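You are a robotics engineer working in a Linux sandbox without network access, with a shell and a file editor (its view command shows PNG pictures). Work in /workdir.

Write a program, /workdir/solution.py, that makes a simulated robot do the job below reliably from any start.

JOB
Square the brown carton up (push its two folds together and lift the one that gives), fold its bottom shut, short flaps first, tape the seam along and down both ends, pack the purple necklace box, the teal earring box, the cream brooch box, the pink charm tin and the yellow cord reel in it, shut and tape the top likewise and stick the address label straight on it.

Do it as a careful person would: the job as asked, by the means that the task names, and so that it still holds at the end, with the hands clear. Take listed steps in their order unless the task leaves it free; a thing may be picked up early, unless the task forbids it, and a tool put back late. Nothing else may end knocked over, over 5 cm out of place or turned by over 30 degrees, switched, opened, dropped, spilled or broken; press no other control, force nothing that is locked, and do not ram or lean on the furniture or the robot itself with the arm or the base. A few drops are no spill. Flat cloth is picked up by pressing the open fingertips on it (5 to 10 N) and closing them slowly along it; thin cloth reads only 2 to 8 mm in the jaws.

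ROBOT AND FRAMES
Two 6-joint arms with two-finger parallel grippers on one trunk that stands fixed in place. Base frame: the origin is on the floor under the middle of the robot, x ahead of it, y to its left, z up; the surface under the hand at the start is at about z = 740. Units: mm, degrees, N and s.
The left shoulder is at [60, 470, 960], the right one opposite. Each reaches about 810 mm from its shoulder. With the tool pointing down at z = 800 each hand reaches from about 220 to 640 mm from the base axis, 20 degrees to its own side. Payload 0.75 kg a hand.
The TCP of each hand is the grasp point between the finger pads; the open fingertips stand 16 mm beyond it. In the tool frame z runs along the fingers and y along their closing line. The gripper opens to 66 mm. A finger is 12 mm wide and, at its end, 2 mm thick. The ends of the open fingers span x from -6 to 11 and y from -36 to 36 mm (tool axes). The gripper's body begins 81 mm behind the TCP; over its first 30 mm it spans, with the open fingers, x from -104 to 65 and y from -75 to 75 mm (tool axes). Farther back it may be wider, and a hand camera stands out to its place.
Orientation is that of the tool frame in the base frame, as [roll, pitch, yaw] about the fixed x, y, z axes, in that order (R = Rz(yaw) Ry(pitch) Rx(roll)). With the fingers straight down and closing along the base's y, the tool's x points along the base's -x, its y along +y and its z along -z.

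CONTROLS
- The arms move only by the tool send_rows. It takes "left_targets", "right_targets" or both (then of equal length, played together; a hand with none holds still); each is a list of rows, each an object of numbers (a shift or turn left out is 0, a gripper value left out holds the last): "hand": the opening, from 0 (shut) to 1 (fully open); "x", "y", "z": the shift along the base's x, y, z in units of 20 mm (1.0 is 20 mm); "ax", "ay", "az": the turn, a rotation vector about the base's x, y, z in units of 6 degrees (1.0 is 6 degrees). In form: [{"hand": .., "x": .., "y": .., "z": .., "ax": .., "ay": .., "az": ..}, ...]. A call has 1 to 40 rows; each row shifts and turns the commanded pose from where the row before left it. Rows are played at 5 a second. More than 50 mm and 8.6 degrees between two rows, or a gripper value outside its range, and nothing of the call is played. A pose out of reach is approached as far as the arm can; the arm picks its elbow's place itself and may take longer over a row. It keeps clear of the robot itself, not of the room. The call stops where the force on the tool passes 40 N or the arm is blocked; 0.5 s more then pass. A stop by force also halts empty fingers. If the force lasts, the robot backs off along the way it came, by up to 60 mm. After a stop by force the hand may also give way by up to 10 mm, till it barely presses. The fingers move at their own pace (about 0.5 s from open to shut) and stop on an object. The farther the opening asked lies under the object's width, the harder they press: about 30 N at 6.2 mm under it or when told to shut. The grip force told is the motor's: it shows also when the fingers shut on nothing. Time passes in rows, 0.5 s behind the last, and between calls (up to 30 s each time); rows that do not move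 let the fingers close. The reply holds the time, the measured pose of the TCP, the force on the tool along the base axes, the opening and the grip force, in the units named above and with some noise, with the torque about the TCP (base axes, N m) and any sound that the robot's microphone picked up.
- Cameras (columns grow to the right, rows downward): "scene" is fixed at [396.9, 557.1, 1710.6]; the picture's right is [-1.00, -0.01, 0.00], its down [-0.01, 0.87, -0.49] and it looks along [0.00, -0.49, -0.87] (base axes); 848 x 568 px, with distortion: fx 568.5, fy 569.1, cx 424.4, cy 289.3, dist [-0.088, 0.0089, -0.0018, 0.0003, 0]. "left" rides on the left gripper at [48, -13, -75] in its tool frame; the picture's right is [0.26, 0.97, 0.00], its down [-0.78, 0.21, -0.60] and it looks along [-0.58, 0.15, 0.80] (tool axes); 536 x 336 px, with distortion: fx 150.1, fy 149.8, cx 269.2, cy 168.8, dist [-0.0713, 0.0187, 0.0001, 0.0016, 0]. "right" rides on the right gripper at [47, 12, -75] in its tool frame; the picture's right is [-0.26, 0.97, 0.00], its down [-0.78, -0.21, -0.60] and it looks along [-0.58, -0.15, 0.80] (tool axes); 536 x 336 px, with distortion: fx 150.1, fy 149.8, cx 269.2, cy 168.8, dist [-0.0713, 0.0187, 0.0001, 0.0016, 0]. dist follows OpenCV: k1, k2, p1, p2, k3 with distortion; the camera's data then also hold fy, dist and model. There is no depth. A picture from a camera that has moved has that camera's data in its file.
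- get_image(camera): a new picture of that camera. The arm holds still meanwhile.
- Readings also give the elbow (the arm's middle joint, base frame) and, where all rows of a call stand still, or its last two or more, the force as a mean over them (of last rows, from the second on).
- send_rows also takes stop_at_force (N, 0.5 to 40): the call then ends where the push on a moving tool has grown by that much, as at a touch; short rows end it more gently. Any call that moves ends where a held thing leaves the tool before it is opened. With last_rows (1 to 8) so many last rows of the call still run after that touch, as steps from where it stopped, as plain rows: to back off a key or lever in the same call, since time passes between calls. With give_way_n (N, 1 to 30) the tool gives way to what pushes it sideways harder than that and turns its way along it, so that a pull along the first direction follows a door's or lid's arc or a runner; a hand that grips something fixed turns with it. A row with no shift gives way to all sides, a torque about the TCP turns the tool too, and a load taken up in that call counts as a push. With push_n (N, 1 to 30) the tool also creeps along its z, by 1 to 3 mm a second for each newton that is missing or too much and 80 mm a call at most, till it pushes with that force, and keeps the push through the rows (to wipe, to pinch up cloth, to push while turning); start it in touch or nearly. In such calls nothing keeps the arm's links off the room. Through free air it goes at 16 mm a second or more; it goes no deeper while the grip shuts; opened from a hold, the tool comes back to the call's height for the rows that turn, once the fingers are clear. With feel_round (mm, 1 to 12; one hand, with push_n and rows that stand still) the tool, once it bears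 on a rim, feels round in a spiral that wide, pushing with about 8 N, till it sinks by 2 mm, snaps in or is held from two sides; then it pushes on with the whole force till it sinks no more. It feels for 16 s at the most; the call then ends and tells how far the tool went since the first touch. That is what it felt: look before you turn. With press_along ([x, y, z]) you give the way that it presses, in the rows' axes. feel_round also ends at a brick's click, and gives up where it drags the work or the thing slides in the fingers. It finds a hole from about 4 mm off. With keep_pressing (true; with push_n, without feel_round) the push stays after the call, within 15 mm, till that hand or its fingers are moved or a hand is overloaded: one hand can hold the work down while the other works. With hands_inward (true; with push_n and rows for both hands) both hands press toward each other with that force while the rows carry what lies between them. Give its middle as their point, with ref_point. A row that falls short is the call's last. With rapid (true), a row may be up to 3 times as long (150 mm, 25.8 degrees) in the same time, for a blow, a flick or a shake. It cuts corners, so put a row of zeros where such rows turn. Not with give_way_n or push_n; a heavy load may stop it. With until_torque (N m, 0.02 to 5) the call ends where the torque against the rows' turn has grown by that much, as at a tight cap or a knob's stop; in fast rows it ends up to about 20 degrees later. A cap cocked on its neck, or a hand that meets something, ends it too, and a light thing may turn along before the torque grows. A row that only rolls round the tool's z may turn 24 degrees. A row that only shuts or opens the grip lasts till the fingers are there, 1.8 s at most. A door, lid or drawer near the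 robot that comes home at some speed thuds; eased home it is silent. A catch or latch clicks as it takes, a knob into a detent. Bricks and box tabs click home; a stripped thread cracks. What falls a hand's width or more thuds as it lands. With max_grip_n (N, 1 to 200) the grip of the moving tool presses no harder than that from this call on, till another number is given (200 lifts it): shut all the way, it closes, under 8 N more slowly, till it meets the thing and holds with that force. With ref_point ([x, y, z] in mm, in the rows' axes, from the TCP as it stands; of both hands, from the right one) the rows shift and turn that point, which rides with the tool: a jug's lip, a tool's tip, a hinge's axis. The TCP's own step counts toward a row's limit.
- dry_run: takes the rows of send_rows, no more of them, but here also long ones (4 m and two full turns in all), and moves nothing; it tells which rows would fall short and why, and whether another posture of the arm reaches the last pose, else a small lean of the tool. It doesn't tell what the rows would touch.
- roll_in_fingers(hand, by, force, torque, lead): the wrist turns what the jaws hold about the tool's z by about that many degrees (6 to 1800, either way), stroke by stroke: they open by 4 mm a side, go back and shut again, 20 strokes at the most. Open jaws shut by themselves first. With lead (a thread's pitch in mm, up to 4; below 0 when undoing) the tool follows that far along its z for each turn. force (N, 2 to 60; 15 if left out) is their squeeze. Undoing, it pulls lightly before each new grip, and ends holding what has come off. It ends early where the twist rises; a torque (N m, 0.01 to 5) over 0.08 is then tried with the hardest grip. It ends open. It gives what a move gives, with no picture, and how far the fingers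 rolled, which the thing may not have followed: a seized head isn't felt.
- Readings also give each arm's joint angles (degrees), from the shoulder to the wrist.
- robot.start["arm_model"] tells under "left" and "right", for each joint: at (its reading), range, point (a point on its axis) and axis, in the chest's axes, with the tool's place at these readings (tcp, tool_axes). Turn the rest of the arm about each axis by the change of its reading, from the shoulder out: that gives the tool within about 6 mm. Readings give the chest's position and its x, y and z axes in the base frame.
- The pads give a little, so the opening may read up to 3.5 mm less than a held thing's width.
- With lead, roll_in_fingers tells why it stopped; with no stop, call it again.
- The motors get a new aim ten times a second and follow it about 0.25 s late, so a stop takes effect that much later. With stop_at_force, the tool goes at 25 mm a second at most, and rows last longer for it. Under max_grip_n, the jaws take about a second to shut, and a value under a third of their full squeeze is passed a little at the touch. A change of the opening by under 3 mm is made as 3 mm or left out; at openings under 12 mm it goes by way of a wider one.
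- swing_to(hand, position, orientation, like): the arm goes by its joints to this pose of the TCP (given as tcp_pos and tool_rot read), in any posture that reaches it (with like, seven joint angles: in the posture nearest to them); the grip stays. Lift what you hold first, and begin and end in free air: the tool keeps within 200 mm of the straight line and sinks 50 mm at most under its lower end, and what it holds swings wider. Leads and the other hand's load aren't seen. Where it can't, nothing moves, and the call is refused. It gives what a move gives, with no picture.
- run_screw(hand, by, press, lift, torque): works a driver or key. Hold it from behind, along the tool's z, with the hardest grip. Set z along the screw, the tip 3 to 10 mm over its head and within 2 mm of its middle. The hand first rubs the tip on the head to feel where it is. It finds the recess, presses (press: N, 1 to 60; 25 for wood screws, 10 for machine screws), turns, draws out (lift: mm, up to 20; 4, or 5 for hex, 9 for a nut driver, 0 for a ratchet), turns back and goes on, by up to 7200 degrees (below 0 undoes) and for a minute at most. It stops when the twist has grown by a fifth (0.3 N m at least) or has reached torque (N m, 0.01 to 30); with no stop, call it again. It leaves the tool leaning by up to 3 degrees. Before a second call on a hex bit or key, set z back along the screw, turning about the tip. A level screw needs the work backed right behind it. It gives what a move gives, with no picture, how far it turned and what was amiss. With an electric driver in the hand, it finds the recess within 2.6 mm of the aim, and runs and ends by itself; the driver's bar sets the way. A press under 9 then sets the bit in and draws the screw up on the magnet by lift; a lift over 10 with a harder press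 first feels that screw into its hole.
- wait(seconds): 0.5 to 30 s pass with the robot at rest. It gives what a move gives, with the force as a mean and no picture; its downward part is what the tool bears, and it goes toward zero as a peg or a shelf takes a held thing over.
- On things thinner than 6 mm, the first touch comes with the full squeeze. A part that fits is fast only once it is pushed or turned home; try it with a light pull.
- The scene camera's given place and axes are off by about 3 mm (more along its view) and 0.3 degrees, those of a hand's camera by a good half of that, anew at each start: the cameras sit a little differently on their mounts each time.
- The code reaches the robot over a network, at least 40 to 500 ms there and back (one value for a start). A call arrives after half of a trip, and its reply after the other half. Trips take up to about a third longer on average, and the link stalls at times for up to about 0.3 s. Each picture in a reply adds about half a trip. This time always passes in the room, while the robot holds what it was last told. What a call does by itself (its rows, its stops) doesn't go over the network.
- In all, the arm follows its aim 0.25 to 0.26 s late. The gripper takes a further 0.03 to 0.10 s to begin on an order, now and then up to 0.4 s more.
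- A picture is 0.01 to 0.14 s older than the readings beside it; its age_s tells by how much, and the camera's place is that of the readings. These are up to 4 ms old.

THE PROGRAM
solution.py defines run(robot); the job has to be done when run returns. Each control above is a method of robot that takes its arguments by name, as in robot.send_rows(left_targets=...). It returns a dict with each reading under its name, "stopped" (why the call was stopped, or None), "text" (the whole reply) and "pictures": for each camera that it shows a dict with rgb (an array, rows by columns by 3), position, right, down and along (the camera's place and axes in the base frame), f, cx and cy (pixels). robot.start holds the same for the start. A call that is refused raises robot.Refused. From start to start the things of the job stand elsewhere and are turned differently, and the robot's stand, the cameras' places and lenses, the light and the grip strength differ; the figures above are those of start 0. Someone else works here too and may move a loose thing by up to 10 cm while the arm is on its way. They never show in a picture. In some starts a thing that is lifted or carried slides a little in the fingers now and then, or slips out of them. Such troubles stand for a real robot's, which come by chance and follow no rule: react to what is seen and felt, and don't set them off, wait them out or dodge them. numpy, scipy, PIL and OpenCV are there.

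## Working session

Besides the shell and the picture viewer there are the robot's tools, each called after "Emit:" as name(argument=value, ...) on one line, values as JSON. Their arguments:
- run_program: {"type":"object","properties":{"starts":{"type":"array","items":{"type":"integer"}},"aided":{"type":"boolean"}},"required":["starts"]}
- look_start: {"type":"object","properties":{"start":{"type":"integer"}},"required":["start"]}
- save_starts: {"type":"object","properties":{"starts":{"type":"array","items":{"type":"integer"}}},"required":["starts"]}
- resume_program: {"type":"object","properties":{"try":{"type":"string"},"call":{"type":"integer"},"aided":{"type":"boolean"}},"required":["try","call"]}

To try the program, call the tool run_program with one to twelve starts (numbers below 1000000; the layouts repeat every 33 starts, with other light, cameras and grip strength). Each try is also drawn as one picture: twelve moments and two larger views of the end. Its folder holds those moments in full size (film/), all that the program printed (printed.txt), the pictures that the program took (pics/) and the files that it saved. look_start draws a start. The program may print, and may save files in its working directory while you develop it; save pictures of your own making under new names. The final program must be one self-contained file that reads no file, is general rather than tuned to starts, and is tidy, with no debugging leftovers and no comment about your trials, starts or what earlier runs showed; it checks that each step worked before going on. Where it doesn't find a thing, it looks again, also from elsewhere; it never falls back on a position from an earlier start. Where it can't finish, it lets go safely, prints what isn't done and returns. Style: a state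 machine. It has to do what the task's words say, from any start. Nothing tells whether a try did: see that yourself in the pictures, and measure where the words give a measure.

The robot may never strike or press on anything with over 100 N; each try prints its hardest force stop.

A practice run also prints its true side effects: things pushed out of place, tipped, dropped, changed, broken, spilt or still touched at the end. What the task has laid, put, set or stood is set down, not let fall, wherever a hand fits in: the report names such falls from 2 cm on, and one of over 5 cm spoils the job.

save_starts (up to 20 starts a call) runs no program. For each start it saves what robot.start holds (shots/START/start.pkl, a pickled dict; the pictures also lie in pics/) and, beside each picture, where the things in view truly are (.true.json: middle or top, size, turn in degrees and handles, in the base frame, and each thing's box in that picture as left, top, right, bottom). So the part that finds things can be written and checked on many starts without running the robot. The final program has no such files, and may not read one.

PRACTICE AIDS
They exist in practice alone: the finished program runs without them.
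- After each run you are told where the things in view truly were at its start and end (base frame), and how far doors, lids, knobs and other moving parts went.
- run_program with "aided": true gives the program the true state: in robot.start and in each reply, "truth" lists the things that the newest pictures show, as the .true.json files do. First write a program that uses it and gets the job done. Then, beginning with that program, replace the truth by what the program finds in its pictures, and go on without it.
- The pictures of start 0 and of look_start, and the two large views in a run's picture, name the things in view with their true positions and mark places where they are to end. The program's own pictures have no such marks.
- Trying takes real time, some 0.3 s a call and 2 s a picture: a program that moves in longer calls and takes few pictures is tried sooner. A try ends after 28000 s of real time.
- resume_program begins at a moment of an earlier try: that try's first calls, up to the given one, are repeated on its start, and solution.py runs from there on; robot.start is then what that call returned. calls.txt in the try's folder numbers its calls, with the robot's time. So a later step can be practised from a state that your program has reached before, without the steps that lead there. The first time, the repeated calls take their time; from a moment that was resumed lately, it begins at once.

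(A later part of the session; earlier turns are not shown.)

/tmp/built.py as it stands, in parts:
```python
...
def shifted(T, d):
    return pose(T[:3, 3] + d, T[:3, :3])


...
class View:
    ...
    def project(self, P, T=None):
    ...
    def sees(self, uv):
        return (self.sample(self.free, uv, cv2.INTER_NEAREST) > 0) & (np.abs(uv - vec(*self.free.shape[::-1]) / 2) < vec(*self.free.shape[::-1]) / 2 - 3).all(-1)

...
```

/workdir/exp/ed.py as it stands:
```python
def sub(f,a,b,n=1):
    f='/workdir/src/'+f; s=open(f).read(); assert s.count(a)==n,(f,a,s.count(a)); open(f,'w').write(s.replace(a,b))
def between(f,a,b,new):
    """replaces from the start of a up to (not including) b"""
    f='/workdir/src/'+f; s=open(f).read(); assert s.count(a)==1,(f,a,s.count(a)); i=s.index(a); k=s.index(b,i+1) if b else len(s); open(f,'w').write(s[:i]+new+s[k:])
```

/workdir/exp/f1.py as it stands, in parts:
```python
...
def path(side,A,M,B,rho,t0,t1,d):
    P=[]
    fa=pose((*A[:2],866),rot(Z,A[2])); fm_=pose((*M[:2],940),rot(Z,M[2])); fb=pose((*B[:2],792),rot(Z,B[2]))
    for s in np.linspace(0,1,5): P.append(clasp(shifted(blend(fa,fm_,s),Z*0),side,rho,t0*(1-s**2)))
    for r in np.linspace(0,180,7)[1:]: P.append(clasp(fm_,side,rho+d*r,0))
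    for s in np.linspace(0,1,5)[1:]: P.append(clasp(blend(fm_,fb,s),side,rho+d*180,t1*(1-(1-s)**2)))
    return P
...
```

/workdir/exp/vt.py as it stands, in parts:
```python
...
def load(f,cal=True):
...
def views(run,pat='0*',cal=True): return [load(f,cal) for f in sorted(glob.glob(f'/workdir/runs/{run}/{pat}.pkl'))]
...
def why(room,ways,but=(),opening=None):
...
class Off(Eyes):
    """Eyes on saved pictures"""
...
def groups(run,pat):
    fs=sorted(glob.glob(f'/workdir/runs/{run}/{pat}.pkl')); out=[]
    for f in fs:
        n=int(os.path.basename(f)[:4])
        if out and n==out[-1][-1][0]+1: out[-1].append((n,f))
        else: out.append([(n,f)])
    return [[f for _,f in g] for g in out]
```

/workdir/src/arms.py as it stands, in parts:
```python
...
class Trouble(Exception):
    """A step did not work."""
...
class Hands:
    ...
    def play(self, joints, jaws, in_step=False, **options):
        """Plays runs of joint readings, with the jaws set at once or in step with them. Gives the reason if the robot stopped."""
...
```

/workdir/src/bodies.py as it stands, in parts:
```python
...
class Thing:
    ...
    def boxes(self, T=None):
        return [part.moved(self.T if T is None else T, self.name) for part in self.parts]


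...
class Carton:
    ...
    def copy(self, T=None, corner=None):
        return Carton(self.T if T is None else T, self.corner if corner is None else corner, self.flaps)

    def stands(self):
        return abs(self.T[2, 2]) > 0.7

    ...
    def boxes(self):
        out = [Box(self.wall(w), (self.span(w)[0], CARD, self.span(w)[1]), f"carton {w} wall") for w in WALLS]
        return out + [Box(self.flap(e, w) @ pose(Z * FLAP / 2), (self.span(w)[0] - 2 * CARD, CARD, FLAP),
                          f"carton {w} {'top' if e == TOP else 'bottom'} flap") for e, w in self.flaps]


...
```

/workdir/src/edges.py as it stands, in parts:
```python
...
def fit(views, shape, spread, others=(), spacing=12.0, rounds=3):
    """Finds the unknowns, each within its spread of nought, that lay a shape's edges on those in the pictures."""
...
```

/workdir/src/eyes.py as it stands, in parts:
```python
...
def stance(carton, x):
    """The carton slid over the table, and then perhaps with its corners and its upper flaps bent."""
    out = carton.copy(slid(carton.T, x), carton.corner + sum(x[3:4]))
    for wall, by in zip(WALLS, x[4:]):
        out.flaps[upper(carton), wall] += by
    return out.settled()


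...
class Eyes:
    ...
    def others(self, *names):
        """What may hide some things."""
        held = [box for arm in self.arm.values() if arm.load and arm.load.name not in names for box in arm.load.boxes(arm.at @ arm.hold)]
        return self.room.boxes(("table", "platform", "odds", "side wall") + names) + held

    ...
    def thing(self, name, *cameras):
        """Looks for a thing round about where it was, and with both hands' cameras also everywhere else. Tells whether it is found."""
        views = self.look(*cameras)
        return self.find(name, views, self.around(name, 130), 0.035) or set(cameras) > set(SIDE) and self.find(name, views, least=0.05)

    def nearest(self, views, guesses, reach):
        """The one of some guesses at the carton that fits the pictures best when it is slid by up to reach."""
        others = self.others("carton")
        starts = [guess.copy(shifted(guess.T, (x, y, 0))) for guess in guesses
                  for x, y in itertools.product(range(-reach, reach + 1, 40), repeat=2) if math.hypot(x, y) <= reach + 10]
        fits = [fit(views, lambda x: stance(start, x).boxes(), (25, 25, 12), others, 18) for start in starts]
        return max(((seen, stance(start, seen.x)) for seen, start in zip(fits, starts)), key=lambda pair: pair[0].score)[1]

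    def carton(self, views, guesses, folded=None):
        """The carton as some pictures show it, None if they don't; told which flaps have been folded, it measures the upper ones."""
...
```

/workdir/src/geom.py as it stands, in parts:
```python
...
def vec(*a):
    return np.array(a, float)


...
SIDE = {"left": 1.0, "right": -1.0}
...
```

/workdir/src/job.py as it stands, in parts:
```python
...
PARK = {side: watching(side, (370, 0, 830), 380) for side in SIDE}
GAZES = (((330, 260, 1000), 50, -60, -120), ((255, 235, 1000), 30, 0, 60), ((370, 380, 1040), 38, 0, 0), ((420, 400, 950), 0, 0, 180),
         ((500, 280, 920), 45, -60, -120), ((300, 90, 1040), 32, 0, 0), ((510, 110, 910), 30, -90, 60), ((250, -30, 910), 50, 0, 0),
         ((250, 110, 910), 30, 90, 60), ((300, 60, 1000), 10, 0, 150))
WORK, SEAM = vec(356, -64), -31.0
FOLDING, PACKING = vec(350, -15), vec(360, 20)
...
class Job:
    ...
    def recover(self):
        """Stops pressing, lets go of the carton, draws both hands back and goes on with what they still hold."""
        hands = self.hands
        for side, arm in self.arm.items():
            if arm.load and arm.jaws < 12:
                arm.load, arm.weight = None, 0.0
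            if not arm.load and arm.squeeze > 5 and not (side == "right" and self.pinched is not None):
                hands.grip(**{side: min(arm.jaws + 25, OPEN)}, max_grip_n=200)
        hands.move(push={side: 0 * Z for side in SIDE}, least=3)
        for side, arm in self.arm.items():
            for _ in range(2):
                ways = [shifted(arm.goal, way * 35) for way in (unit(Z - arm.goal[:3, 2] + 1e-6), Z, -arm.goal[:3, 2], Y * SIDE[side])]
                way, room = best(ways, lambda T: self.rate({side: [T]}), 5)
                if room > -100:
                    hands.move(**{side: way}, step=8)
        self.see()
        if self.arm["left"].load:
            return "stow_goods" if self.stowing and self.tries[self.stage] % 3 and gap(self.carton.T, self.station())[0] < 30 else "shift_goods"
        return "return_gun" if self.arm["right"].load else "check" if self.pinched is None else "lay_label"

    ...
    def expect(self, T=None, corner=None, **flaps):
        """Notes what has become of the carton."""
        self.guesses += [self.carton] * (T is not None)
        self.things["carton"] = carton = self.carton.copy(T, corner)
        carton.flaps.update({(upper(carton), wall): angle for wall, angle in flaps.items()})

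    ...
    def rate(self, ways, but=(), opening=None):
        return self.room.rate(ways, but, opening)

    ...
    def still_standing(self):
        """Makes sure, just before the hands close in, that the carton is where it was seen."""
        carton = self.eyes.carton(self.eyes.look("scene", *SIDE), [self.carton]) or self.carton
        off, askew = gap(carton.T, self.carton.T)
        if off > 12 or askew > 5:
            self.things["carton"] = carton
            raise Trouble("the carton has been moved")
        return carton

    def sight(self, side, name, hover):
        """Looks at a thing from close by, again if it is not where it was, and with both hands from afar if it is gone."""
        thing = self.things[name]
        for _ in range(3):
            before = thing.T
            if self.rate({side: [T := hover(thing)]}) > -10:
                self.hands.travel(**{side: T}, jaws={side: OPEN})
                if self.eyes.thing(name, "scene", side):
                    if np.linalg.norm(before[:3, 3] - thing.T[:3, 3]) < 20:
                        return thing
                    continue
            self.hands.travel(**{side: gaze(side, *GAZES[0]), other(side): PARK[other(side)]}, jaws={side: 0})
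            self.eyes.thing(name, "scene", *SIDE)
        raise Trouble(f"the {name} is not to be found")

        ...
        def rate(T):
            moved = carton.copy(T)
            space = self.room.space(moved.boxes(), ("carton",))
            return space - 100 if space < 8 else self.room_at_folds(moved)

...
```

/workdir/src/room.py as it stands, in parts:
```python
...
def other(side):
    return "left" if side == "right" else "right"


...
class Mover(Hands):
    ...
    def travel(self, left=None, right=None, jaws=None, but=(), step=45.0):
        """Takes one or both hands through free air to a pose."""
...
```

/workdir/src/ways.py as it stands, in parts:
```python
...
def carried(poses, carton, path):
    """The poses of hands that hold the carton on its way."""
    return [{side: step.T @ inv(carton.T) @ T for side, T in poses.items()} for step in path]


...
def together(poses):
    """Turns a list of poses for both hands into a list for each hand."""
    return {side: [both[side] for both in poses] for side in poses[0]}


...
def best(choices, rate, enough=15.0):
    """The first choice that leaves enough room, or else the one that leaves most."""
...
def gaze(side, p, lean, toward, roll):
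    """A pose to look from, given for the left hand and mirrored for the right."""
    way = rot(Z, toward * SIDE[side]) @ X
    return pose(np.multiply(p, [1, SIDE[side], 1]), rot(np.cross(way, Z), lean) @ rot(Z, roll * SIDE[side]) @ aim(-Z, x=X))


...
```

View /workdir/v/m.png

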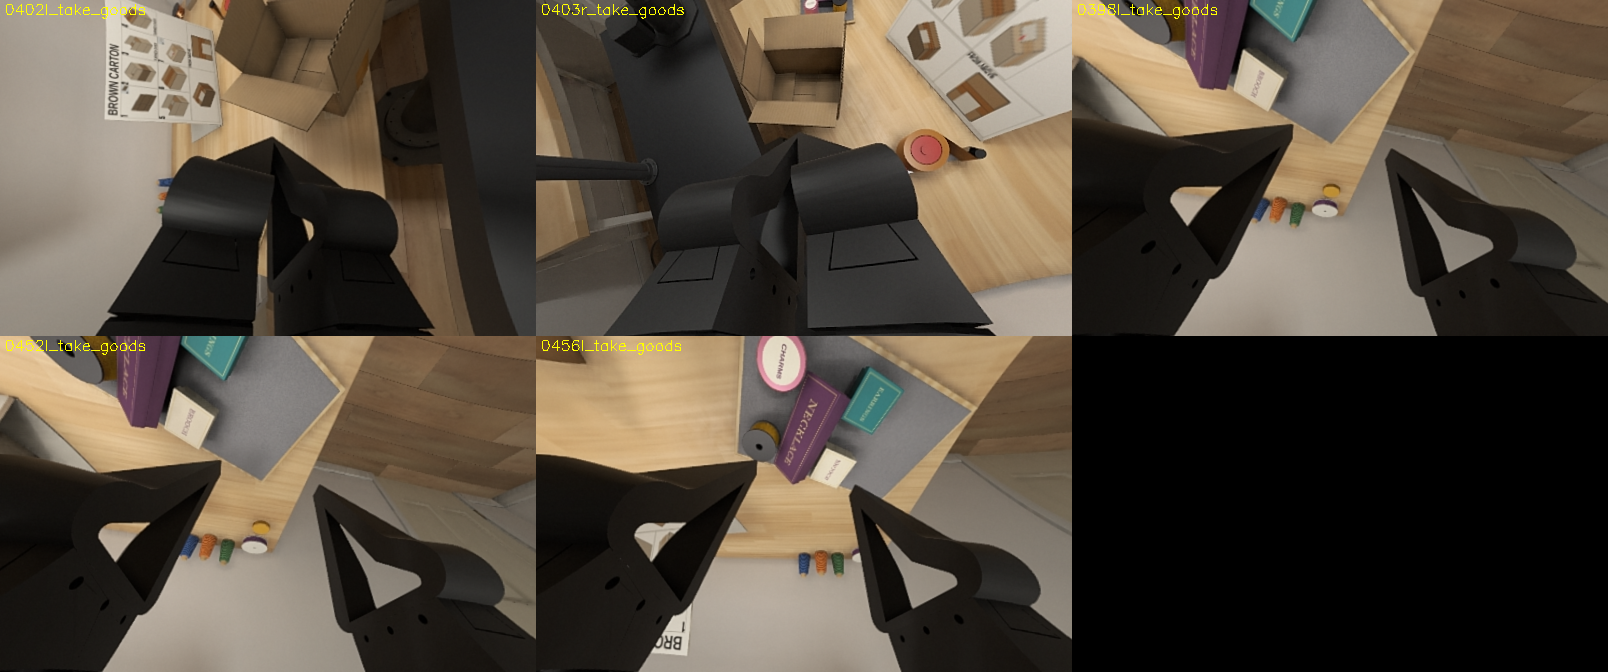

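```bash
cd /workdir; grep -H "left the tool" runs/{09[1-9],1*}_*/log.txt | cut -c1-130; grep -H "slipped\|not to be found\|has been moved" runs/116_*/printed.txt; cat src/arms.py
```

```text
runs/093_start6/log.txt:    [742] STOP stopped in row 9 (right hand): the held thing left the tool; the commanded pose is now the
runs/093_start6/log.txt:fetch_label: stopped in row 9 (right hand): the held thing left the tool; the commanded pose is now the me
runs/093_start6/log.txt:    [779] STOP stopped in row 33 (right hand): the held thing left the tool; the commanded pose is now th
runs/104_start18/log.txt:    [226] STOP stopped in row 8 (right hand): the held thing left the tool; the commanded pose is now the
runs/104_start18/log.txt:fetch_gun: stopped in row 8 (right hand): the held thing left the tool; the commanded pose is now the mea
runs/104_start23/log.txt:    [246] STOP stopped in row 4 (right hand): the held thing left the tool; the commanded pose is now the
runs/104_start23/log.txt:fetch_gun: stopped in row 4 (right hand): the held thing left the tool; the commanded pose is now the mea
runs/107_start24/log.txt:    [213] STOP stopped in row 3 (right hand): the held thing left the tool; the commanded pose is now the
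runs/107_start24/log.txt:fetch_gun: stopped in row 3 (right hand): the held thing left the tool; the commanded pose is now the mea
runs/108_start38/log.txt:    [473] STOP stopped in row 6 (left hand): the held thing left the tool; the commanded pose is now the 
runs/108_start38/log.txt:take_goods: stopped in row 6 (left hand): the held thing left the tool; the commanded pose is now the mea
runs/108_start41/log.txt:    [446] STOP stopped in row 6 (left hand): the held thing left the tool; the commanded pose is now the 
runs/118_start67/log.txt:    [363] STOP stopped in row 7 (left hand): the held thing left the tool; the commanded pose is now the 
runs/118_start87/log.txt:    [478] STOP stopped in row 5 (left hand): the held thing left the tool; the commanded pose is now the 
runs/118_start87/log.txt:take_goods: stopped in row 5 (left hand): the held thing left the tool; the commanded pose is now the mea
runs/116_start70/printed.txt:square: a hand has slipped off its fold
runs/116_start79/printed.txt:stow_goods: the charm tin has slipped out
runs/116_start79/printed.txt:fetch_label: the label has been moved
runs/116_start79/printed.txt:fetch_label: the label is not to be found
runs/116_start79/printed.txt:fetch_label: the label is not to be found
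runs/116_start79/printed.txt:fetch_label: the label is not to be found
runs/116_start81/printed.txt:take_goods: the charm tin has been moved
runs/116_start84/printed.txt:square: a hand has slipped off its fold
runs/116_start85/printed.txt:take_goods: the earring box has been moved
runs/116_start85/printed.txt:fetch_label: the label has been moved
runs/116_start85/printed.txt:fetch_label: the label has been moved
runs/116_start85/printed.txt:lay_label: the carton has been moved
runs/116_start85/printed.txt:lay_label: the carton has been moved
runs/116_start85/printed.txt:fetch_label: the label has been moved
from bodies import *

# ---------------------------------------------------------------- arms

FRICTION = vec(0.15, 0.42, 0.05, 0.15, 0.22, 0.2)      # degrees by which a moving joint trails its aim
LOAD_FRICTION = vec(0, 0.09, 0.13, 0, 0, 0)            # and per N m of its load
SAG = vec(0, 0.16, 0.12, 0.45, 0.3, 0)                 # degrees per N m of gravity
GIVE = vec(0.355, 0.16, 0.12, 0.55, 0.3, 3.0)           # degrees per N m that the tool puts on its work


class Trouble(Exception):
    """A step did not work."""


def gravity(side, q):
    """Rough torque (N m) that the arm's own weight puts on each joint."""
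    T, elbow, wrist = forward(side, q)
    axes = jacobian(side, q)[3:].T
    s = shoulder(side)
    masses = [((s + elbow) / 2, 0.8, 1), ((elbow + wrist) / 2, 0.9, 2), (wrist + T[:3, 2] * 90 - T[:3, 0] * 15, 0.9, 5)]
    return np.array([sum(axes[j] @ np.cross((c - p) / 1000, -9.81 * m * Z) for c, m, last in masses if j <= last)
                     for j, p in enumerate([s, s, elbow, wrist, wrist, wrist])])


class Arm:
    """One arm: turns true poses of the tool into commands, and its readings into true poses."""

    def __init__(self, side, reply):
        self.side = side
        self.offsets, self.stand = np.zeros(6), np.eye(4)
        self.read(reply)
        self.opening = OPEN
        self.drift = np.zeros(6)
        self.push = np.zeros(3)
        self.command = forward(side, self.q - SAG * gravity(side, self.q))[0]
        self.aimed = self.q.copy()
        self.lost = False
        self.load, self.hold, self.weight = None, None, 0.0

    def read(self, reply):
        s = self.side
        self.raw = pose(reply[s + "_tcp_pos"], Rotation.from_euler("xyz", reply[s + "_tool_rot"], degrees=True).as_matrix())
        self.q = np.delete(np.array(reply[s + "_joint angles"], float), 2)
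        self.force = np.array(reply.get(s + "_mean force", reply[s + "_force"]), float)
        self.jaws = reply[s + "_finger_gap"]
        self.squeeze = reply[s + "_gripper_force"]

    def true(self, q):
        return self.stand @ forward(self.side, q + self.offsets)[0]

    @property
    def at(self):
        """Where the tool truly is."""
        return self.true(self.q) @ inv(forward(self.side, self.q)[0]) @ self.raw

    @property
    def goal(self):
        """Where the tool was last sent."""
        return self.true(self.aimed)

    def solve(self, T):
        """Joint readings that put the tool at a true pose; None if it is out of reach."""
        q = inverse(self.side, inv(self.stand) @ T)
        if q is None:
            return None
        q -= self.offsets
        return q if np.all(q > JOINT_LO + [1, 1, 12, 1, 1, 1]) and np.all(q < JOINT_HI - 1.5) else None

    def plan(self, run):
        """Commands for a run of joint readings and pushes, with friction and sag allowed for."""
        out, last, drift = [], self.aimed, self.drift
        for q, push in run:
            drift = np.clip(drift + (q - last) / 0.2, -1, 1)
            g = gravity(self.side, q)
            lead = drift * (FRICTION + LOAD_FRICTION * np.abs(g)) - SAG * g
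            lead += GIVE * np.degrees((push + self.weight * Z) @ jacobian(self.side, q)[:3]) / 1000
            out.append((forward(self.side, q + lead)[0], q, drift, push))
            last = q
        return out

    def halted(self, way, reason):
        """A touch leaves the command on its way, as far as the tool got; other stops make it the measured pose."""
        if "measured one" in reason:
            self.command = self.raw.copy()
        else:
            fine = [blend(A, B, s) for A, B in zip(way, way[1:]) for s in np.linspace(0, 1, 8)]
            lead = way[0][:3, 3] - forward(self.side, self.aimed)[0][:3, 3]
            ahead = unit(way[-1][:3, 3] - way[0][:3, 3] + 1e-9)
            here = shifted(self.raw, lead - ahead * (lead @ ahead))
            self.command = min(fine, key=lambda T: np.dot(gap(T, here), (1, 0.5)))
        self.aimed = self.q.copy()
        self.push = np.zeros(3)
        self.lost = True

    def resync(self):
        """In free air, what the tool is off its aim tells how far the robot's command has strayed."""
        aimed = forward(self.side, self.aimed)[0]
        self.command = pose(self.command[:3, 3] + self.raw[:3, 3] - aimed[:3, 3],
                            self.command[:3, :3] @ aimed[:3, :3].T @ self.raw[:3, :3])
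        self.aimed = self.q.copy()
        self.lost = False


class Hands:
    """Moves one or both arms along true poses."""

    def __init__(self, robot):
        self.robot = robot
        self.reply = robot.start
        self.arm = {side: Arm(side, robot.start) for side in SIDE}
        self.heard = collections.Counter()

    def call(self, name, **arguments):
        try:
            reply = getattr(self.robot, name)(**arguments)
        except self.robot.Refused as refusal:
            raise Trouble(str(refusal)) from refusal
        if "t" in reply:
            self.reply = reply
            for arm in self.arm.values():
                arm.read(reply)
            self.heard.update(re.findall(r"\w+", " ".join(re.findall(r"heard: (.*)", reply["text"]))))
        return reply

    def play(self, joints, jaws, in_step=False, **options):
        """Plays runs of joint readings, with the jaws set at once or in step with them. Gives the reason if the robot stopped."""
        plans = {s: self.arm[s].plan(run) for s, run in joints.items()}
        steps = {s: [] for s in plans}
        last = {s: self.arm[s].command for s in plans}
        for i in range(len(next(iter(plans.values())))):
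            n = max(max(d / 48, a / 8.4) for d, a in (gap(last[s], plans[s][i][0]) for s in plans))
            n = max(1, math.ceil(n))
            for s in plans:
                steps[s] += [(blend(last[s], plans[s][i][0], (k + 1) / n),) + plans[s][i][1:] for k in range(n)]
                last[s] = plans[s][i][0]
        count = len(next(iter(steps.values())))
        openings = {s: [None] * count for s in steps}
        for s, opening in jaws.items():
            openings[s] = np.linspace(self.arm[s].opening if in_step else opening, opening, count + 1)[1:]
            self.arm[s].opening = opening
        size = math.ceil(count / math.ceil(count / 40))
        for i in range(0, count, size):
            ways = {s: [self.arm[s].command] + [step[0] for step in steps[s][i:i + size]] for s in steps}
            rows = {s + "_targets": list(map(self.row, way, way[1:], openings[s][i:])) for s, way in ways.items()}
            reply = self.call("send_rows", **rows, **options)
            for s in steps:
                arm = self.arm[s]
                if reply["stopped"]:
                    arm.halted(ways[s], reply["stopped"])
                else:
                    arm.command, arm.aimed, arm.drift, arm.push = steps[s][i:i + size][-1]
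            if reply["stopped"]:
                for arm in self.arm.values():
                    if "measured one" in reply["stopped"]:
                        arm.halted(None, reply["stopped"])
                return reply["stopped"]
        return None

    @staticmethod
    def row(A, B, opening):
        shift = (B[:3, 3] - A[:3, 3]) / 20
        turn = to_rotvec(B[:3, :3] @ A[:3, :3].T) / 6
        row = dict(zip(("x", "y", "z", "ax", "ay", "az"), (round(float(v), 5) for v in (*shift, *turn))))
        if opening is not None:
            row["hand"] = float(np.clip(opening / OPEN, 0, 1))
        return row

    def move(self, left=None, right=None, step=25.0, turn=7.0, jaws=None, rest=1, push=None, least=1, **options):
        """Takes the tools straight through true poses, at so many mm and degrees a row."""
        jaws = jaws or {}
        ways = {s: w if isinstance(w, list) else [w] for s, w in (("left", left), ("right", right)) if w is not None}
        here = {s: self.arm[s].goal for s in SIDE if s in {*ways, *jaws, *(push or ())}}
        joints = {s: [self.arm[s].aimed] for s in here}
        for i in range(max([len(w) for w in ways.values()], default=0)):
            there = {s: ways[s][min(i, len(ways[s]) - 1)] if s in ways else here[s] for s in here}
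            n = max(least, math.ceil(max(max(d / step, a / turn) for d, a in (gap(here[s], there[s]) for s in here)) - 1e-6))
            for s in here:
                for k in range(n):
                    T = blend(here[s], there[s], (k + 1) / n)
                    q = self.arm[s].solve(T)
                    if q is None:
                        raise Trouble(f"the {s} hand cannot reach {np.round(T[:3, 3])}")
                    joints[s].append(q)
            here = there
        runs = {}
        for s, run in joints.items():
            before = self.arm[s].push
            after = np.asarray((push or {}).get(s, before), float)
            run = run[1:] or run * least
            run = [(q, before + (after - before) * (k + 1) / len(run)) for k, q in enumerate(run)]
            runs[s] = run + run[-1:] * rest
        if stopped := self.play(runs, jaws, **options):
            raise Trouble(stopped.partition(" (the")[0])

    def persist(self, **options):
        """A move that is taken up once more if the robot stops at a jerk."""
        try:
            self.move(**options)
        except Trouble:
            self.move(**options)

    def spread(self, routes, step):
        """Rows of joint readings, as many for each arm, that lead along routes."""
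        runs = {s: [self.arm[s].aimed] for s in routes}
        for s, route in routes.items():
            for q in route:
                last = runs[s][-1]
                n = math.ceil(max(gap(forward(s, last)[0], forward(s, q)[0])[0], np.abs(q - last).max() * 5.5) / step)
                runs[s] += list(np.linspace(last, q, n + 1)[1:]) + [q]
        count = max(map(len, runs.values()))
        return {s: (run + run[-1:] * count)[1:count] for s, run in runs.items()}

    def glide(self, runs, jaws):
        return self.play({s: [(q, np.zeros(3)) for q in run] for s, run in runs.items()}, jaws)

    def grip(self, left=None, right=None, rest=3, **options):
        jaws = {s: v for s, v in (("left", left), ("right", right)) if v is not None}
        self.move(jaws=jaws, rest=rest, **options)

    def free(self, left=None, right=None, within=2.5, **options):
        """A move through free air that ends on the pose."""
        ways = {s: w if isinstance(w, list) else [w] for s, w in (("left", left), ("right", right)) if w is not None}
        for attempt in range(3):
            self.move(**ways, **options)
            ways = {s: w[-1:] for s, w in ways.items() if gap(self.arm[s].at, w[-1])[0] > within or self.arm[s].lost}
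            if not ways or attempt == 2:
                break
            for s in ways:
                self.arm[s].resync()
        for s, way in ways.items():
            if gap(self.arm[s].at, way[-1])[0] > 14:
                raise Trouble(f"the {s} hand stops {gap(self.arm[s].at, way[-1])[0]:.0f} mm short")

    def touch(self, way, most, left=None, right=None, **options):
        """From these poses the hands feel their way on, by so many mm at most. Tells whether all met something."""
        starts = {s: T for s, T in (("left", left), ("right", right)) if T is not None}
        self.move(**starts, step=6, **options)
        trail = {s: (self.arm[s].goal[:3, 3] - self.arm[s].at[:3, 3]) @ way for s in starts}
        for depth in np.arange(3, most + 1, 3):
            self.move(**{s: shifted(starts[s], way * depth) for s in trail}, rest=1)
            trail = {s: min(before, behind) for s, before in trail.items()
                     if (behind := (self.arm[s].goal[:3, 3] - self.arm[s].at[:3, 3]) @ way) < min(before, 1.5) + 3.5}
            if not trail:
                return True
        return False
```

```bash
cd /workdir; cat src/room.py; grep -n -A12 "^def gaze\|^def watching" src/ways.py
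```

```text
from arms import *

# ---------------------------------------------------------------- room

PLATFORM = block((-500, 180), (-600, 600), (600, 833), name="platform")
LEVER = vec(8, 7, 6, 2.5, 3.5, 1.5)        # about how many mm of the hand's way one degree of each joint makes
ROAMING = np.array([[-110, -70, 25, -165, 10, -168], [110, 68, 165, 165, 118, 168]], float)
REACH = 590.0
GIRTH = np.r_[85, np.full(12, 40)]          # the radius of the arm at its elbow, and elsewhere


def other(side):
    return "left" if side == "right" else "right"


def body(arm, q=None, loaded=True):
    """An arm with what it holds, as boxes."""
    q = arm.aimed if q is None else q
    _, elbow, wrist = forward(arm.side, q + arm.offsets)
    parts = PALM + finger_boxes(arm.opening) + [part.moved(arm.hold) for part in (arm.load.parts if arm.load and loaded else ())]
    T = arm.true(q)
    return [part.moved(T, "hand") for part in parts] + [beam(shoulder(arm.side), elbow, 100), beam(elbow, wrist, 70)]


def off_line(P, a, b):
    """How far points (rows, points, 3) lie from one line piece for each row."""
    a, d = a[:, None], (b - a)[:, None]
    s = np.clip(((P - a) * d).sum(-1) / (d * d).sum(-1), 0, 1)
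    return np.linalg.norm(P - a - s[..., None] * d, axis=-1).min(1)


class Room:
    """What stands where, and how the arms get past it."""

    def __init__(self, arms):
        self.arm = arms
        self.things = {}

    def boxes(self, but=()):
        held = [arm.load for arm in self.arm.values()]
        out = [PLATFORM] + [box for thing in self.things.values() if not any(thing is load for load in held) for box in thing.boxes()]
        return [box for box in out if not any(word in box.name for word in but)]

    def clearance(self, side, Q, boxes, opening=None, most=60.0):
        """For rows of joint readings, how near the arm comes to some boxes, and the hand to its own arm."""
        arm = self.arm[side]
        T, elbow, wrist = forward(side, np.atleast_2d(Q) + arm.offsets)
        local = [fingers(arm.opening if opening is None else opening), PALM_POINTS]
        local = np.vstack(local + [apply(arm.hold, part.frame()) for part in (arm.load.parts if arm.load else ())])
        P = apply(arm.stand, local @ T[:, :3, :3].transpose(0, 2, 1) + T[:, None, :3, 3])
        middle = P.mean(1)
        radius = np.linalg.norm(local - local.mean(0), axis=1).max()
        limbs = np.concatenate([np.linspace(elbow, wrist, 9, axis=1), np.linspace(shoulder(side), elbow, 7, axis=1)[:, 3:]], 1)
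        outer = P[:, local[:, 2] > -150]
        base = np.tile(shoulder(side), (len(T), 1))
        out = np.minimum.reduce([np.full(len(T), most), 2 * (off_line(outer, elbow, wrist) - 25),
                                 off_line(outer, base, elbow) - 50, off_line(P, base, base - Z * 120) - 75])
        for box in boxes:
            near = box.distance(middle) < radius + out
            if near.any():
                out[near] = np.minimum(out[near], box.distance(P[near]).min(1))
            out = np.minimum(out, (box.distance(limbs) - (GIRTH if box.name != "hand" else 40)).min(1))
        return out

    def ease(self, side, Q):
        """How far, in about mm, joint readings are from the ends of the arm's range."""
        Q = np.atleast_2d(Q)
        reach = np.linalg.norm(forward(side, Q + self.arm[side].offsets)[2] - shoulder(side), axis=1)
        return min((REACH - reach.max()) / 2, (JOINT_HI - 3 - Q).min(), (Q - JOINT_LO - 3).min(), Q[:, 4].min() - 8)

    def rate(self, ways, but=(), opening=None, boxes=None):
        """The least room that one or both hands have along lists of poses; very low if they cannot follow them."""
        runs = {side: [self.arm[side].solve(T) for T in way] for side, way in ways.items()}
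        if any(q is None for run in runs.values() for q in run):
            return -1000.0
        runs = {side: np.array(run) for side, run in runs.items()}
        if any(np.abs(np.diff(run, axis=0)).max(initial=0) > 150 for run in runs.values()):
            return -500.0
        boxes = self.boxes(but) if boxes is None else boxes
        least = min(min(self.ease(side, run), self.clearance(side, run, boxes, opening).min()) for side, run in runs.items())
        if len(runs) == 2:
            for left, right in zip(runs["left"], runs["right"]):
                least = min(least, self.clearance("left", left, body(self.arm["right"], right), opening)[0] / 2)
        return least

    def ways_out(self, side, q):
        """Joint readings a little way back, up and to the arm's own side."""
        arm = self.arm[side]
        T = arm.true(q)
        ways = (-T[:3, 2], Z, unit(Z - T[:3, 2] + 1e-6), unit(Z + Y * SIDE[side]), Y * SIDE[side])
        out = [arm.solve(shifted(T, way * by)) for way in ways for by in (40, 90)]
        return [far for far in out if far is not None and np.abs(far - q).max() < 60]

    def route(self, side, goal, boxes):
        """Joint readings that lead to a goal past some boxes, as wide of them as can be."""
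        for margin, attempts in ((22, 150), (15, 400), (8, 800)):
            if path := self.search(side, goal, boxes, float(margin), attempts):
                return path
        raise Trouble(f"the {side} arm finds no clear way")

    def search(self, side, goal, boxes, margin, attempts):
        start = self.arm[side].aimed
        ends = np.array([start, goal])
        room = self.clearance(side, ends, boxes) - 2

        def clear(a, b):
            Q = np.linspace(a, b, 2 + int(np.linalg.norm((b - a) * LEVER) / 16))
            need = np.minimum(margin, (room + 0.12 * np.linalg.norm((Q[:, None] - ends) * LEVER, axis=2)).min(1))
            return all(np.all(self.clearance(side, Q[k::4], boxes, most=margin) >= need[k::4]) for k in (1, 3, 0, 2) if k < len(Q))

        if clear(start, goal):
            return [goal]
        rng = np.random.default_rng(1)
        trees = [[[q]] + [[q, out] for out in self.ways_out(side, q) if clear(q, out)] for q in ends]
        for attempt in range(attempts):
            grown, met = trees[attempt % 2], trees[1 - attempt % 2]
            spread = 100 + min(2 * attempt, 300)
            middle = start + rng.random() * (goal - start) if rng.random() < 0.6 else grown[rng.integers(len(grown))][-1]
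            aimed = middle + rng.normal(size=6) * spread / LEVER / 1.5 - vec(0, 8, 0, 0, 0, 0)
            aimed = np.clip(aimed, *ROAMING)
            branch = min(grown, key=lambda path: np.linalg.norm((path[-1] - aimed) * LEVER))
            q = branch[-1] + (aimed - branch[-1]) * min(1, rng.choice((220, 120, 50)) / (np.linalg.norm((aimed - branch[-1]) * LEVER) + 1e-6))
            if self.ease(side, q) < 0 or not clear(branch[-1], q):
                continue
            grown.append(branch + [q])
            link = min(met, key=lambda path: np.linalg.norm((path[-1] - q) * LEVER))
            if clear(q, link[-1]):
                path = grown[-1] + link[::-1]
                return self.shorten(path[::-1] if attempt % 2 else path, clear)[1:]
        return None

    @staticmethod
    def shorten(path, clear):
        out, i = path[:1], 0
        while i < len(path) - 1:
            i = next(k for k in range(len(path) - 1, i, -1) if k == i + 1 or clear(path[i], path[k]))
            out.append(path[i])
        for share in (0.5, 0.5, 0.3):
            for k in range(1, len(out) - 1):
                q = out[k] + share * ((out[k - 1] + out[k + 1]) / 2 - out[k])
                if clear(out[k - 1], q) and clear(q, out[k + 1]):
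                    out[k] = q
        return out

    def inset(self, name, P):
        """How far points lie inside the rim of the table or the board, as seen from above."""
        top = self.things[name].boxes()[0]
        return (top.half[:2] - np.abs(apply(inv(top.T), P)[:, :2])).min(1)

    def ground(self, box):
        """The height of what a box would stand on there; None if it would lie over a rim."""
        on_board, on_table = (self.inset(name, box.frame()) > 5 for name in ("board", "table"))
        return TABLE + 2 * SHAPES["board"][0].half[2] if on_board.all() else TABLE if on_table.all() and not on_board.any() else None

    def space(self, boxes, but=()):
        """How near some boxes come to the loose things in the room."""
        P = np.vstack([box.frame() for box in boxes])
        return min(box.distance(P).min() for box in self.boxes(("table",) + tuple(but)))


class Mover(Hands):
    """Hands that know the room."""

    def __init__(self, robot):
        super().__init__(robot)
        self.room = Room(self.arm)

    def travel(self, left=None, right=None, jaws=None, but=(), step=45.0):
        """Takes one or both hands through free air to a pose."""
        goals = {side: self.arm[side].solve(T) for side, T in (("left", left), ("right", right)) if T is not None}
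        if any(q is None for q in goals.values()):
            raise Trouble("a hand cannot reach its place")
        for side, opening in (jaws or {}).items():
            self.arm[side].opening = opening
        room, boxes = self.room, self.room.boxes(but)
        for _ in range(3):
            order = sorted(goals, key=lambda s: -room.clearance(s, goals[s], body(self.arm[other(s)]))[0])
            routes, at = {}, {side: arm.aimed for side, arm in self.arm.items()}
            for side in order:
                routes[side] = room.route(side, goals[side], boxes + body(self.arm[other(side)], at[other(side)]))
                at[side] = goals[side]
            runs = self.spread(routes, step)
            together = len(runs) == 2 and all(room.clearance("left", a, body(self.arm["right"], b))[0] > 45
                                              for a, b in zip(runs["left"], runs["right"]))
            batches = [runs] if together else [self.spread({side: routes[side]}, step) for side in order]
            if not any(self.glide(batch, {s: o for s, o in (jaws or {}).items() if s in batch}) for batch in batches):
                break
        else:
            raise Trouble("an arm is stopped on its way")
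        for side in goals:
            if self.arm[side].lost or gap(self.arm[side].at, self.arm[side].goal)[0] > 12:
                T = self.arm[side].goal
                self.arm[side].resync()
                self.free(**{side: T})
162:def gaze(side, p, lean, toward, roll):
163-    """A pose to look from, given for the left hand and mirrored for the right."""
164-    way = rot(Z, toward * SIDE[side]) @ X
165-    return pose(np.multiply(p, [1, SIDE[side], 1]), rot(np.cross(way, Z), lean) @ rot(Z, roll * SIDE[side]) @ aim(-Z, x=X))
166-
167-
168:def watching(side, target, distance=350.0):
169-    """A hand that looks down at a point from its own side."""
170-    return place(Z * distance, target, aim(vec(0.2, -0.87 * SIDE[side], -1), x=Z))
```

```bash
cd /workdir/exp; cat > w3.py <<'E'
"""shares of the carton fit in still_standing, by state"""
from vt import *
import collections
for run in sys.argv[1:]:
    out=[]
    for st in ('square','stand_up','fold_short','drag','fold_long','line_up','hold_flaps','flip','stand_upright','spread','stow_goods','lay_label','smooth_label'):
        sh=[]
        for g in groups(run,'*_'+st):
            g=g[:3]
            if [os.path.basename(f)[4] for f in g]!=['s','l','r']: continue
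            vs=[load(f,False) for f in g]; E=Off(vs); c=E.things['carton']; others=E.others('carton')
            k=E.nearest(vs,[c],0); seen=fit(vs,lambda x: stance(k,x).boxes(),(5,5,2,10),others,12,0 if k.stands() else 1)
            off=gap(stance(k,seen.x).T,c.T)[0]
            sh.append('%.0f'%(seen.share*100)+('(%s off %.0f)'%(os.path.basename(g[0])[:4],off) if off>8 else ''))
        out.append(st[:9]+' '+','.join(sh))
    print(run[4:],' | '.join(out),flush=True)
E
time (ls ../runs | grep ^118_ | OMP_NUM_THREADS=1 timeout 570 xargs -P2 -n 6 python3 w3.py)
cat > /tmp/a.py <<'E'
import sys; sys.path.insert(0,'/workdir/exp')
from vt import *
for side,s in (('l',1),('r',-1)):
  P=np.stack(np.meshgrid(np.arange(260,720,10.),s*np.arange(50,540,10.),760),-1)
  print(side,[round(float((v.sees(v.project(P))*np.minimum(v.f[0]/np.linalg.norm(P-v.T[:3,3],axis=-1),0.7)).mean()),2) for v in views('118_start67',f'*{side}_survey',False)],[round(float(v.sees(v.project(P)).mean()),2) for v in views('118_start67',f'*{side}_survey',False)])
E
python3 /tmp/a.py
```

```text
start73 square 27 | stand_up 22 | fold_shor 22,22 | drag 26 | fold_long 24,36 | line_up 28 | hold_flap 25,29 | flip 23 | stand_upr 19 | spread 23 | stow_good 26,28,27,29,27 | lay_label 25 | smooth_la 25
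start66 square 28 | stand_up 17 | fold_shor 20,29 | drag 23 | fold_long 21,32 | line_up 34 | hold_flap 30,36 | flip 23 | stand_upr 18 | spread 26 | stow_good 30,29,28,30,30 | lay_label 25 | smooth_la 26
start74 square 27 | stand_up 22 | fold_shor 14,33 | drag 20 | fold_long 25,42 | line_up 27 | hold_flap 30,40 | flip 22 | stand_upr 21 | spread 24 | stow_good 26,27,26,31,31 | lay_label 24 | smooth_la 28
start67 square 26 | stand_up 22 | fold_shor 23,35 | drag 27 | fold_long 26,40 | line_up 37 | hold_flap 36,40 | flip 24 | stand_upr 22 | spread 23 | stow_good 29,27,30,29,32,30 | lay_label 25 | smooth_la 25
start76 square 22 | stand_up 21 | fold_shor 18,30 | drag 24 | fold_long 20,39 | line_up 29 | hold_flap 33,38 | flip 23 | stand_upr 19,18 | spread 20 | stow_good 30,29,29,31,33 | lay_label 23 | smooth_la 25
start69 square 22 | stand_up 20 | fold_shor 20,28 | drag 24 | fold_long 21,35 | line_up 31 | hold_flap 26,31 | flip 22 | stand_upr 23 | spread 21 | stow_good 27,29,29,29,28 | lay_label 21 | smooth_la 25
start70 square 27,28,34,33,33,33 | stand_up  | fold_shor  | drag  | fold_long  | line_up  | hold_flap  | flip  | stand_upr  | spread  | stow_good  | lay_label  | smooth_la 
start77 square 22 | stand_up 18 | fold_shor 11,23 | drag 20 | fold_long 19,29 | line_up 25 | hold_flap 26,28 | flip 19 | stand_upr 22 | spread 23 | stow_good 24,26,25,27,24 | lay_label 22 | smooth_la 25
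start71 square 21 | stand_up 23 | fold_shor 20,28 | drag 27 | fold_long 21,32 | line_up 24 | hold_flap 27,34 | flip 24 | stand_upr 23 | spread 18 | stow_good 24,26,27,30,26 | lay_label 22 | smooth_la 23
start86 square 29 | stand_up 22 | fold_shor 25,28 | drag 26 | fold_long 23,32 | line_up 31 | hold_flap 34,37 | flip 26 | stand_upr 23 | spread 27 | stow_good 31,32,32,34,32 | lay_label 20(0751 off 24),25 | smooth_la 26
start72 square 25 | stand_up 22 | fold_shor 22,29 | drag 24 | fold_long 21,32 | line_up 28 | hold_flap 24,32 | flip 23 | stand_upr 21 | spread 20 | stow_good 27,29,27,31,28 | lay_label 25 | smooth_la 25
start87 square 26 | stand_up 19 | fold_shor 23,24 | drag 27 | fold_long 24,36 | line_up 26 | hold_flap 24,29 | flip 24 | stand_upr 20 | spread 24 | stow_good 24,27,25,29,24 | lay_label 24 | smooth_la 22
l [0.1, 0.2, 0.2, 0.19, 0.19, 0.21, 0.11, 0.15, 0.16, 0.24] [0.26, 0.56, 0.6, 0.39, 0.37, 0.65, 0.19, 0.37, 0.31, 0.72]
r [0.2, 0.11, 0.14, 0.15, 0.24, 0.09, 0.19, 0.19, 0.18, 0.19] [0.62, 0.18, 0.34, 0.31, 0.71, 0.24, 0.54, 0.58, 0.38, 0.36]
real	0m37.808s
user	1m9.184s
sys	0m0.982s
```

```bash
cd /workdir; grep -H -E "ERR [-0-9,]+ moved ([2-9][0-9]|[0-9]{3})|has been moved" runs/{09[2-9],1*}_*/log.txt | cut -c6-130
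```

```text
092_start0/log.txt:hold_flaps: the carton has been moved
092_start5/log.txt:    [489] charm tin ERR 195,-616,-10 moved 646 0.031
092_start5/log.txt:take_goods: the charm tin has been moved
093_start6/log.txt:    [729] label ERR -3,0,0 moved 21 0.169
093_start6/log.txt:    [813] label ERR -8,-312,75 moved 96 0.050
093_start6/log.txt:    [817] label ERR 96,-422,75 moved 152 0.053
093_start6/log.txt:    [826] label ERR 90,-305,75 moved 117 0.049
093_start6/log.txt:    [848] label ERR -8,-304,75 moved 98 0.052
093_start6/log.txt:    [852] label ERR 96,-422,75 moved 157 0.053
093_start6/log.txt:    [861] label ERR 91,-298,75 moved 124 0.071
093_start6/log.txt:    [883] label ERR -8,-309,75 moved 99 0.056
093_start6/log.txt:    [887] label ERR 96,-422,75 moved 153 0.053
093_start6/log.txt:    [896] label ERR 85,-301,75 moved 121 0.056
093_start7/log.txt:take_goods: the charm tin has been moved
093_start7/log.txt:take_goods: the charm tin has been moved
093_start7/log.txt:    [536] charm tin ERR 0,0,0 moved 76 0.069
093_start8/log.txt:lay_label: the carton has been moved
104_start18/log.txt:    [252] gun ERR -2,0,0 moved 34 0.089
104_start22/log.txt:lay_label: the carton has been moved
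107_start1/log.txt:    [359] necklace box ERR -0,-2,0 moved 38 0.083
107_start1/log.txt:take_goods: the necklace box has been moved
107_start11/log.txt:    [465] charm tin ERR 1,0,0 moved 99 0.204
107_start11/log.txt:take_goods: the charm tin has been moved
107_start24/log.txt:    [452] earring box ERR 1,-1,0 moved 43 0.208
107_start25/log.txt:    [756] gun ERR -0,-0,0 moved 20 0.228
107_start27/log.txt:lay_label: the carton has been moved
107_start27/log.txt:lay_label: the carton has been moved
107_start27/log.txt:lay_label: the carton has been moved
108_start36/log.txt:    [413] necklace box ERR 0,-1,0 moved 31 0.193
108_start37/log.txt:    [472] necklace box ERR -0,-1,0 moved 31 0.179
108_start40/log.txt:take_goods: the charm tin has been moved
108_start41/log.txt:    [479] charm tin ERR 1,-0,0 moved 90 0.133
108_start41/log.txt:    [513] charm tin ERR 1,-0,0 moved 66 0.121
108_start60/log.txt:    [459] charm tin ERR -2,1,0 moved 68 0.131
108_start60/log.txt:take_goods: the charm tin has been moved
108_start65/log.txt:take_goods: the earring box has been moved
108_start65/log.txt:take_goods: the earring box has been moved
108_start65/log.txt:    [688] cord reel ERR -146,-82,0 moved 166 0.101
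108_start65/log.txt:    [692] cord reel ERR -2,-1,0 moved 165 0.214
108_start65/log.txt:    [696] cord reel ERR -146,-82,0 moved 165 0.091
108_start65/log.txt:    [717] cord reel ERR -2,-1,0 moved 165 0.212
108_start65/log.txt:    [721] cord reel ERR -147,-83,0 moved 166 0.103
108_start65/log.txt:    [725] cord reel ERR -2,-1,0 moved 166 0.208
108_start65/log.txt:    [746] cord reel ERR -147,-83,0 moved 167 0.113
108_start65/log.txt:    [750] cord reel ERR -2,-1,0 moved 167 0.194
108_start65/log.txt:    [754] cord reel ERR -146,-82,0 moved 166 0.106
108_start65/log.txt:    [775] cord reel ERR -2,-1,0 moved 166 0.204
108_start65/log.txt:    [783] cord reel ERR -80,14,0 moved 81 0.050
108_start65/log.txt:take_goods: the cord reel has been moved
108_start65/log.txt:    [805] cord reel ERR -216,-81,-11 moved 166 0.087
108_start65/log.txt:    [814] cord reel ERR -2,-1,0 moved 229 0.303
108_start65/log.txt:    [818] cord reel ERR -146,-85,0 moved 167 0.105
108_start65/log.txt:    [839] cord reel ERR -2,-1,0 moved 167 0.211
108_start65/log.txt:    [843] cord reel ERR -147,-84,0 moved 167 0.105
108_start65/log.txt:    [847] cord reel ERR -2,-1,0 moved 167 0.202
118_start67/log.txt:    [288] gun ERR 1,-1,0 moved 21 0.271
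118_start67/log.txt:    [452] necklace box ERR 6,-1,-12 moved 154 0.042
118_start72/log.txt:    [365] necklace box ERR 2,-1,0 moved 30 0.123
118_start72/log.txt:take_goods: the necklace box has been moved
118_start73/log.txt:    [458] charm tin ERR -1,1,0 moved 89 0.116
118_start73/log.txt:take_goods: the charm tin has been moved
118_start86/log.txt:lay_label: the carton has been moved
```

```bash
cd /workdir/src; cat > /tmp/e.py <<'E'
from ed import *
sub('eyes.py','''        starts = [guess.copy(shifted(guess.T, (x, y, 0))) for guess in guesses
                  for x, y in itertools.product(range(-reach, reach + 1, 40), repeat=2) if math.hypot(x, y) <= reach + 10]
        fits = [fit(views, lambda x: stance(start, x).boxes(), (25, 25, 12), others, 18) for start in starts]
        return max(((seen, stance(start, seen.x)) for seen, start in zip(fits, starts)), key=lambda pair: pair[0].score)[1]
''','''        starts = [(guess.copy(shifted(guess.T, (x, y, 0))), (25, 25, 12)) for guess in guesses
                  for x, y in itertools.product(range(-reach, reach + 1, 40), repeat=2) if math.hypot(x, y) <= reach + 10]
        fits = [(fit(views, lambda x: stance(start, x).boxes(), spread, others, 18), start) for start, spread in starts + [(guesses[0], (6, 6, 3))]]
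        seen, start = max(fits, key=lambda pair: pair[0].score)
        return stance(start, seen.x)
''')
sub('job.py','''        if off > 12 or askew > 5:
            self.things["carton"] = carton
            raise Trouble("the carton has been moved")
        return carton
''','''        if off < 12 and askew < 5:
            return carton
        if self.tries[self.stage] > 3:
            return self.carton
        self.expect(carton.T)
        raise Trouble("the carton has been moved")
''')
sub('job.py','''        for _ in range(3):
            before = thing.T
''','''        for k in WIDE_GAZES:
            before = thing.T
''')
sub('job.py','''            self.hands.travel(**{side: gaze(side, *GAZES[0]), other(side): PARK[other(side)]}, jaws={side: 0})
''','''            poses = [{side: shifted(gaze(side, *GAZES[k]), vec(0, SIDE[side], 1) * by), other(side): PARK[other(side)]} for by in (0, 30, 60)]
            self.hands.travel(**best(poses, lambda both: self.rate(together([both]), (), 0), 15)[0], jaws={side: 0})
''')
sub('job.py','''WORK, SEAM =''','''WIDE_GAZES = 9, 2, 5             # those that show most of a hand's own side of the table
WORK, SEAM =''')
sub('job.py','''            if arm.load and arm.jaws < 12:
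                arm.load, arm.weight = None, 0.0
''','''            if arm.load and arm.jaws < 12:
                arm.load.T = shifted(arm.load.T, (arm.at @ arm.hold - arm.load.T)[:3, 3] * [1, 1, 0])
                arm.load, arm.weight = None, 0.0
''')
sub('arms.py','''        return self.play({s: [(q, np.zeros(3)) for q in run] for s, run in runs.items()}, jaws)
''','''        """Plays runs through free air. Gives the reason if the robot stopped, unless it has lost what it carried."""
        stopped = self.play({s: [(q, np.zeros(3)) for q in run] for s, run in runs.items()}, jaws)
        if stopped and "left the tool" in stopped:
            raise Trouble("what the hand carried has slipped out")
        return stopped
''')
E
PYTHONPATH=../exp python3 /tmp/e.py; grep -n "def best" -A16 *.py | head -30; grep -n "def together" -A4 ways.py
cd ../exp; python3 w3.py 104_start22 107_start27 118_start86 118_start77 | cut -c1-330
cat > /tmp/a.py <<'E'
import sys; sys.path.insert(0,'/workdir/exp')
from vt import *
for st in ('fetch_gun','take_goods','fetch_label'):
  for g in groups('118_start67','*_'+st)[:1]:
    vs=[load(f,False) for f in g]; E=Off(vs); side='left' if 'goods' in st else 'right'
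    for k in WIDE_GAZES:
        poses = [{side: shifted(gaze(side, *GAZES[k]), vec(0, SIDE[side], 1) * by), other(side): PARK[other(side)]} for by in (0, 30, 60)]
        print(st,k,[round(E.room.rate(together([b]),(),0)) for b in poses], why(E.room,together(poses[-1:]),(),0))
E
python3 /tmp/a.py; grep -h "left the tool" ../runs/118_start67/calls.txt ../runs/118_start87/log.txt | cut -c1-500
```

```text
ways.py:128:def best(choices, rate, enough=15.0):
ways.py-129-    """The first choice that leaves enough room, or else the one that leaves most."""
ways.py-130-    top, winner = -1e9, None
ways.py-131-    for choice in choices:
ways.py-132-        room = rate(choice)
ways.py-133-        if room > top:
ways.py-134-            top, winner = room, choice
ways.py-135-        if room >= enough:
ways.py-136-            break
ways.py-137-    return winner, top
ways.py-138-
ways.py-139-
ways.py-140-def pinch(slant, sign):
ways.py-141-    """The fingertips on the free end of the flat label, in its frame; they come at it aslant."""
ways.py-142-    return fingertips(PINCH - Y * 0.4 * slant, rot(Z, slant) @ aim(X, x=Y * sign))
ways.py-143-
ways.py-144-
115:def together(poses):
116-    """Turns a list of poses for both hands into a list for each hand."""
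117-    return {side: [both[side] for both in poses] for side in poses[0]}
118-
119-
start22 square 24 | stand_up 23 | fold_shor 22,29 | drag 24 | fold_long 19,27 | line_up 28 | hold_flap 29,32 | flip 23 | stand_upr 22 | spread 23 | stow_good 27,28,30,33,30 | lay_label 17,19 | smooth_la 27
start27 square 25 | stand_up 18 | fold_shor 19,27 | drag 24 | fold_long 21,35 | line_up 27 | hold_flap 26,35 | flip 27 | stand_upr 21 | spread 19 | stow_good 26,26,26,29,30 | lay_label 5(0816 off 17),19,19,19 | smooth_la 20
start86 square 28 | stand_up 22 | fold_shor 25,28 | drag 26 | fold_long 23,32 | line_up 31 | hold_flap 34,37 | flip 26 | stand_upr 23 | spread 27 | stow_good 31,32,32,34,32 | lay_label 23,25 | smooth_la 26
start77 square 22 | stand_up 18 | fold_shor 11,23 | drag 20 | fold_long 19,29 | line_up 24 | hold_flap 26,28 | flip 19 | stand_upr 22 | spread 23 | stow_good 24,26,25,27,24 | lay_label 22 | smooth_la 25
fetch_gun 9 [17, 30, 30] {}
fetch_gun 2 [28, 16, 3] {'ease r': (3, 0)}
fetch_gun 5 [30, 30, 30] {}
take_goods 9 [30, 30, 30] {}
take_goods 2 [27, 14, 2] {'ease l': (2, 0)}
take_goods 5 [30, 30, 30] {}
fetch_label 9 [30, 30, 30] {}
fetch_label 2 [28, 16, 3] {'ease r': (3, 0)}
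fetch_label 5 [30, 30, 30] {}
    [478] STOP stopped in row 5 (left hand): the held thing left the tool; the commanded pose is now the 
take_goods: stopped in row 5 (left hand): the held thing left the tool; the commanded pose is now the measured one
```

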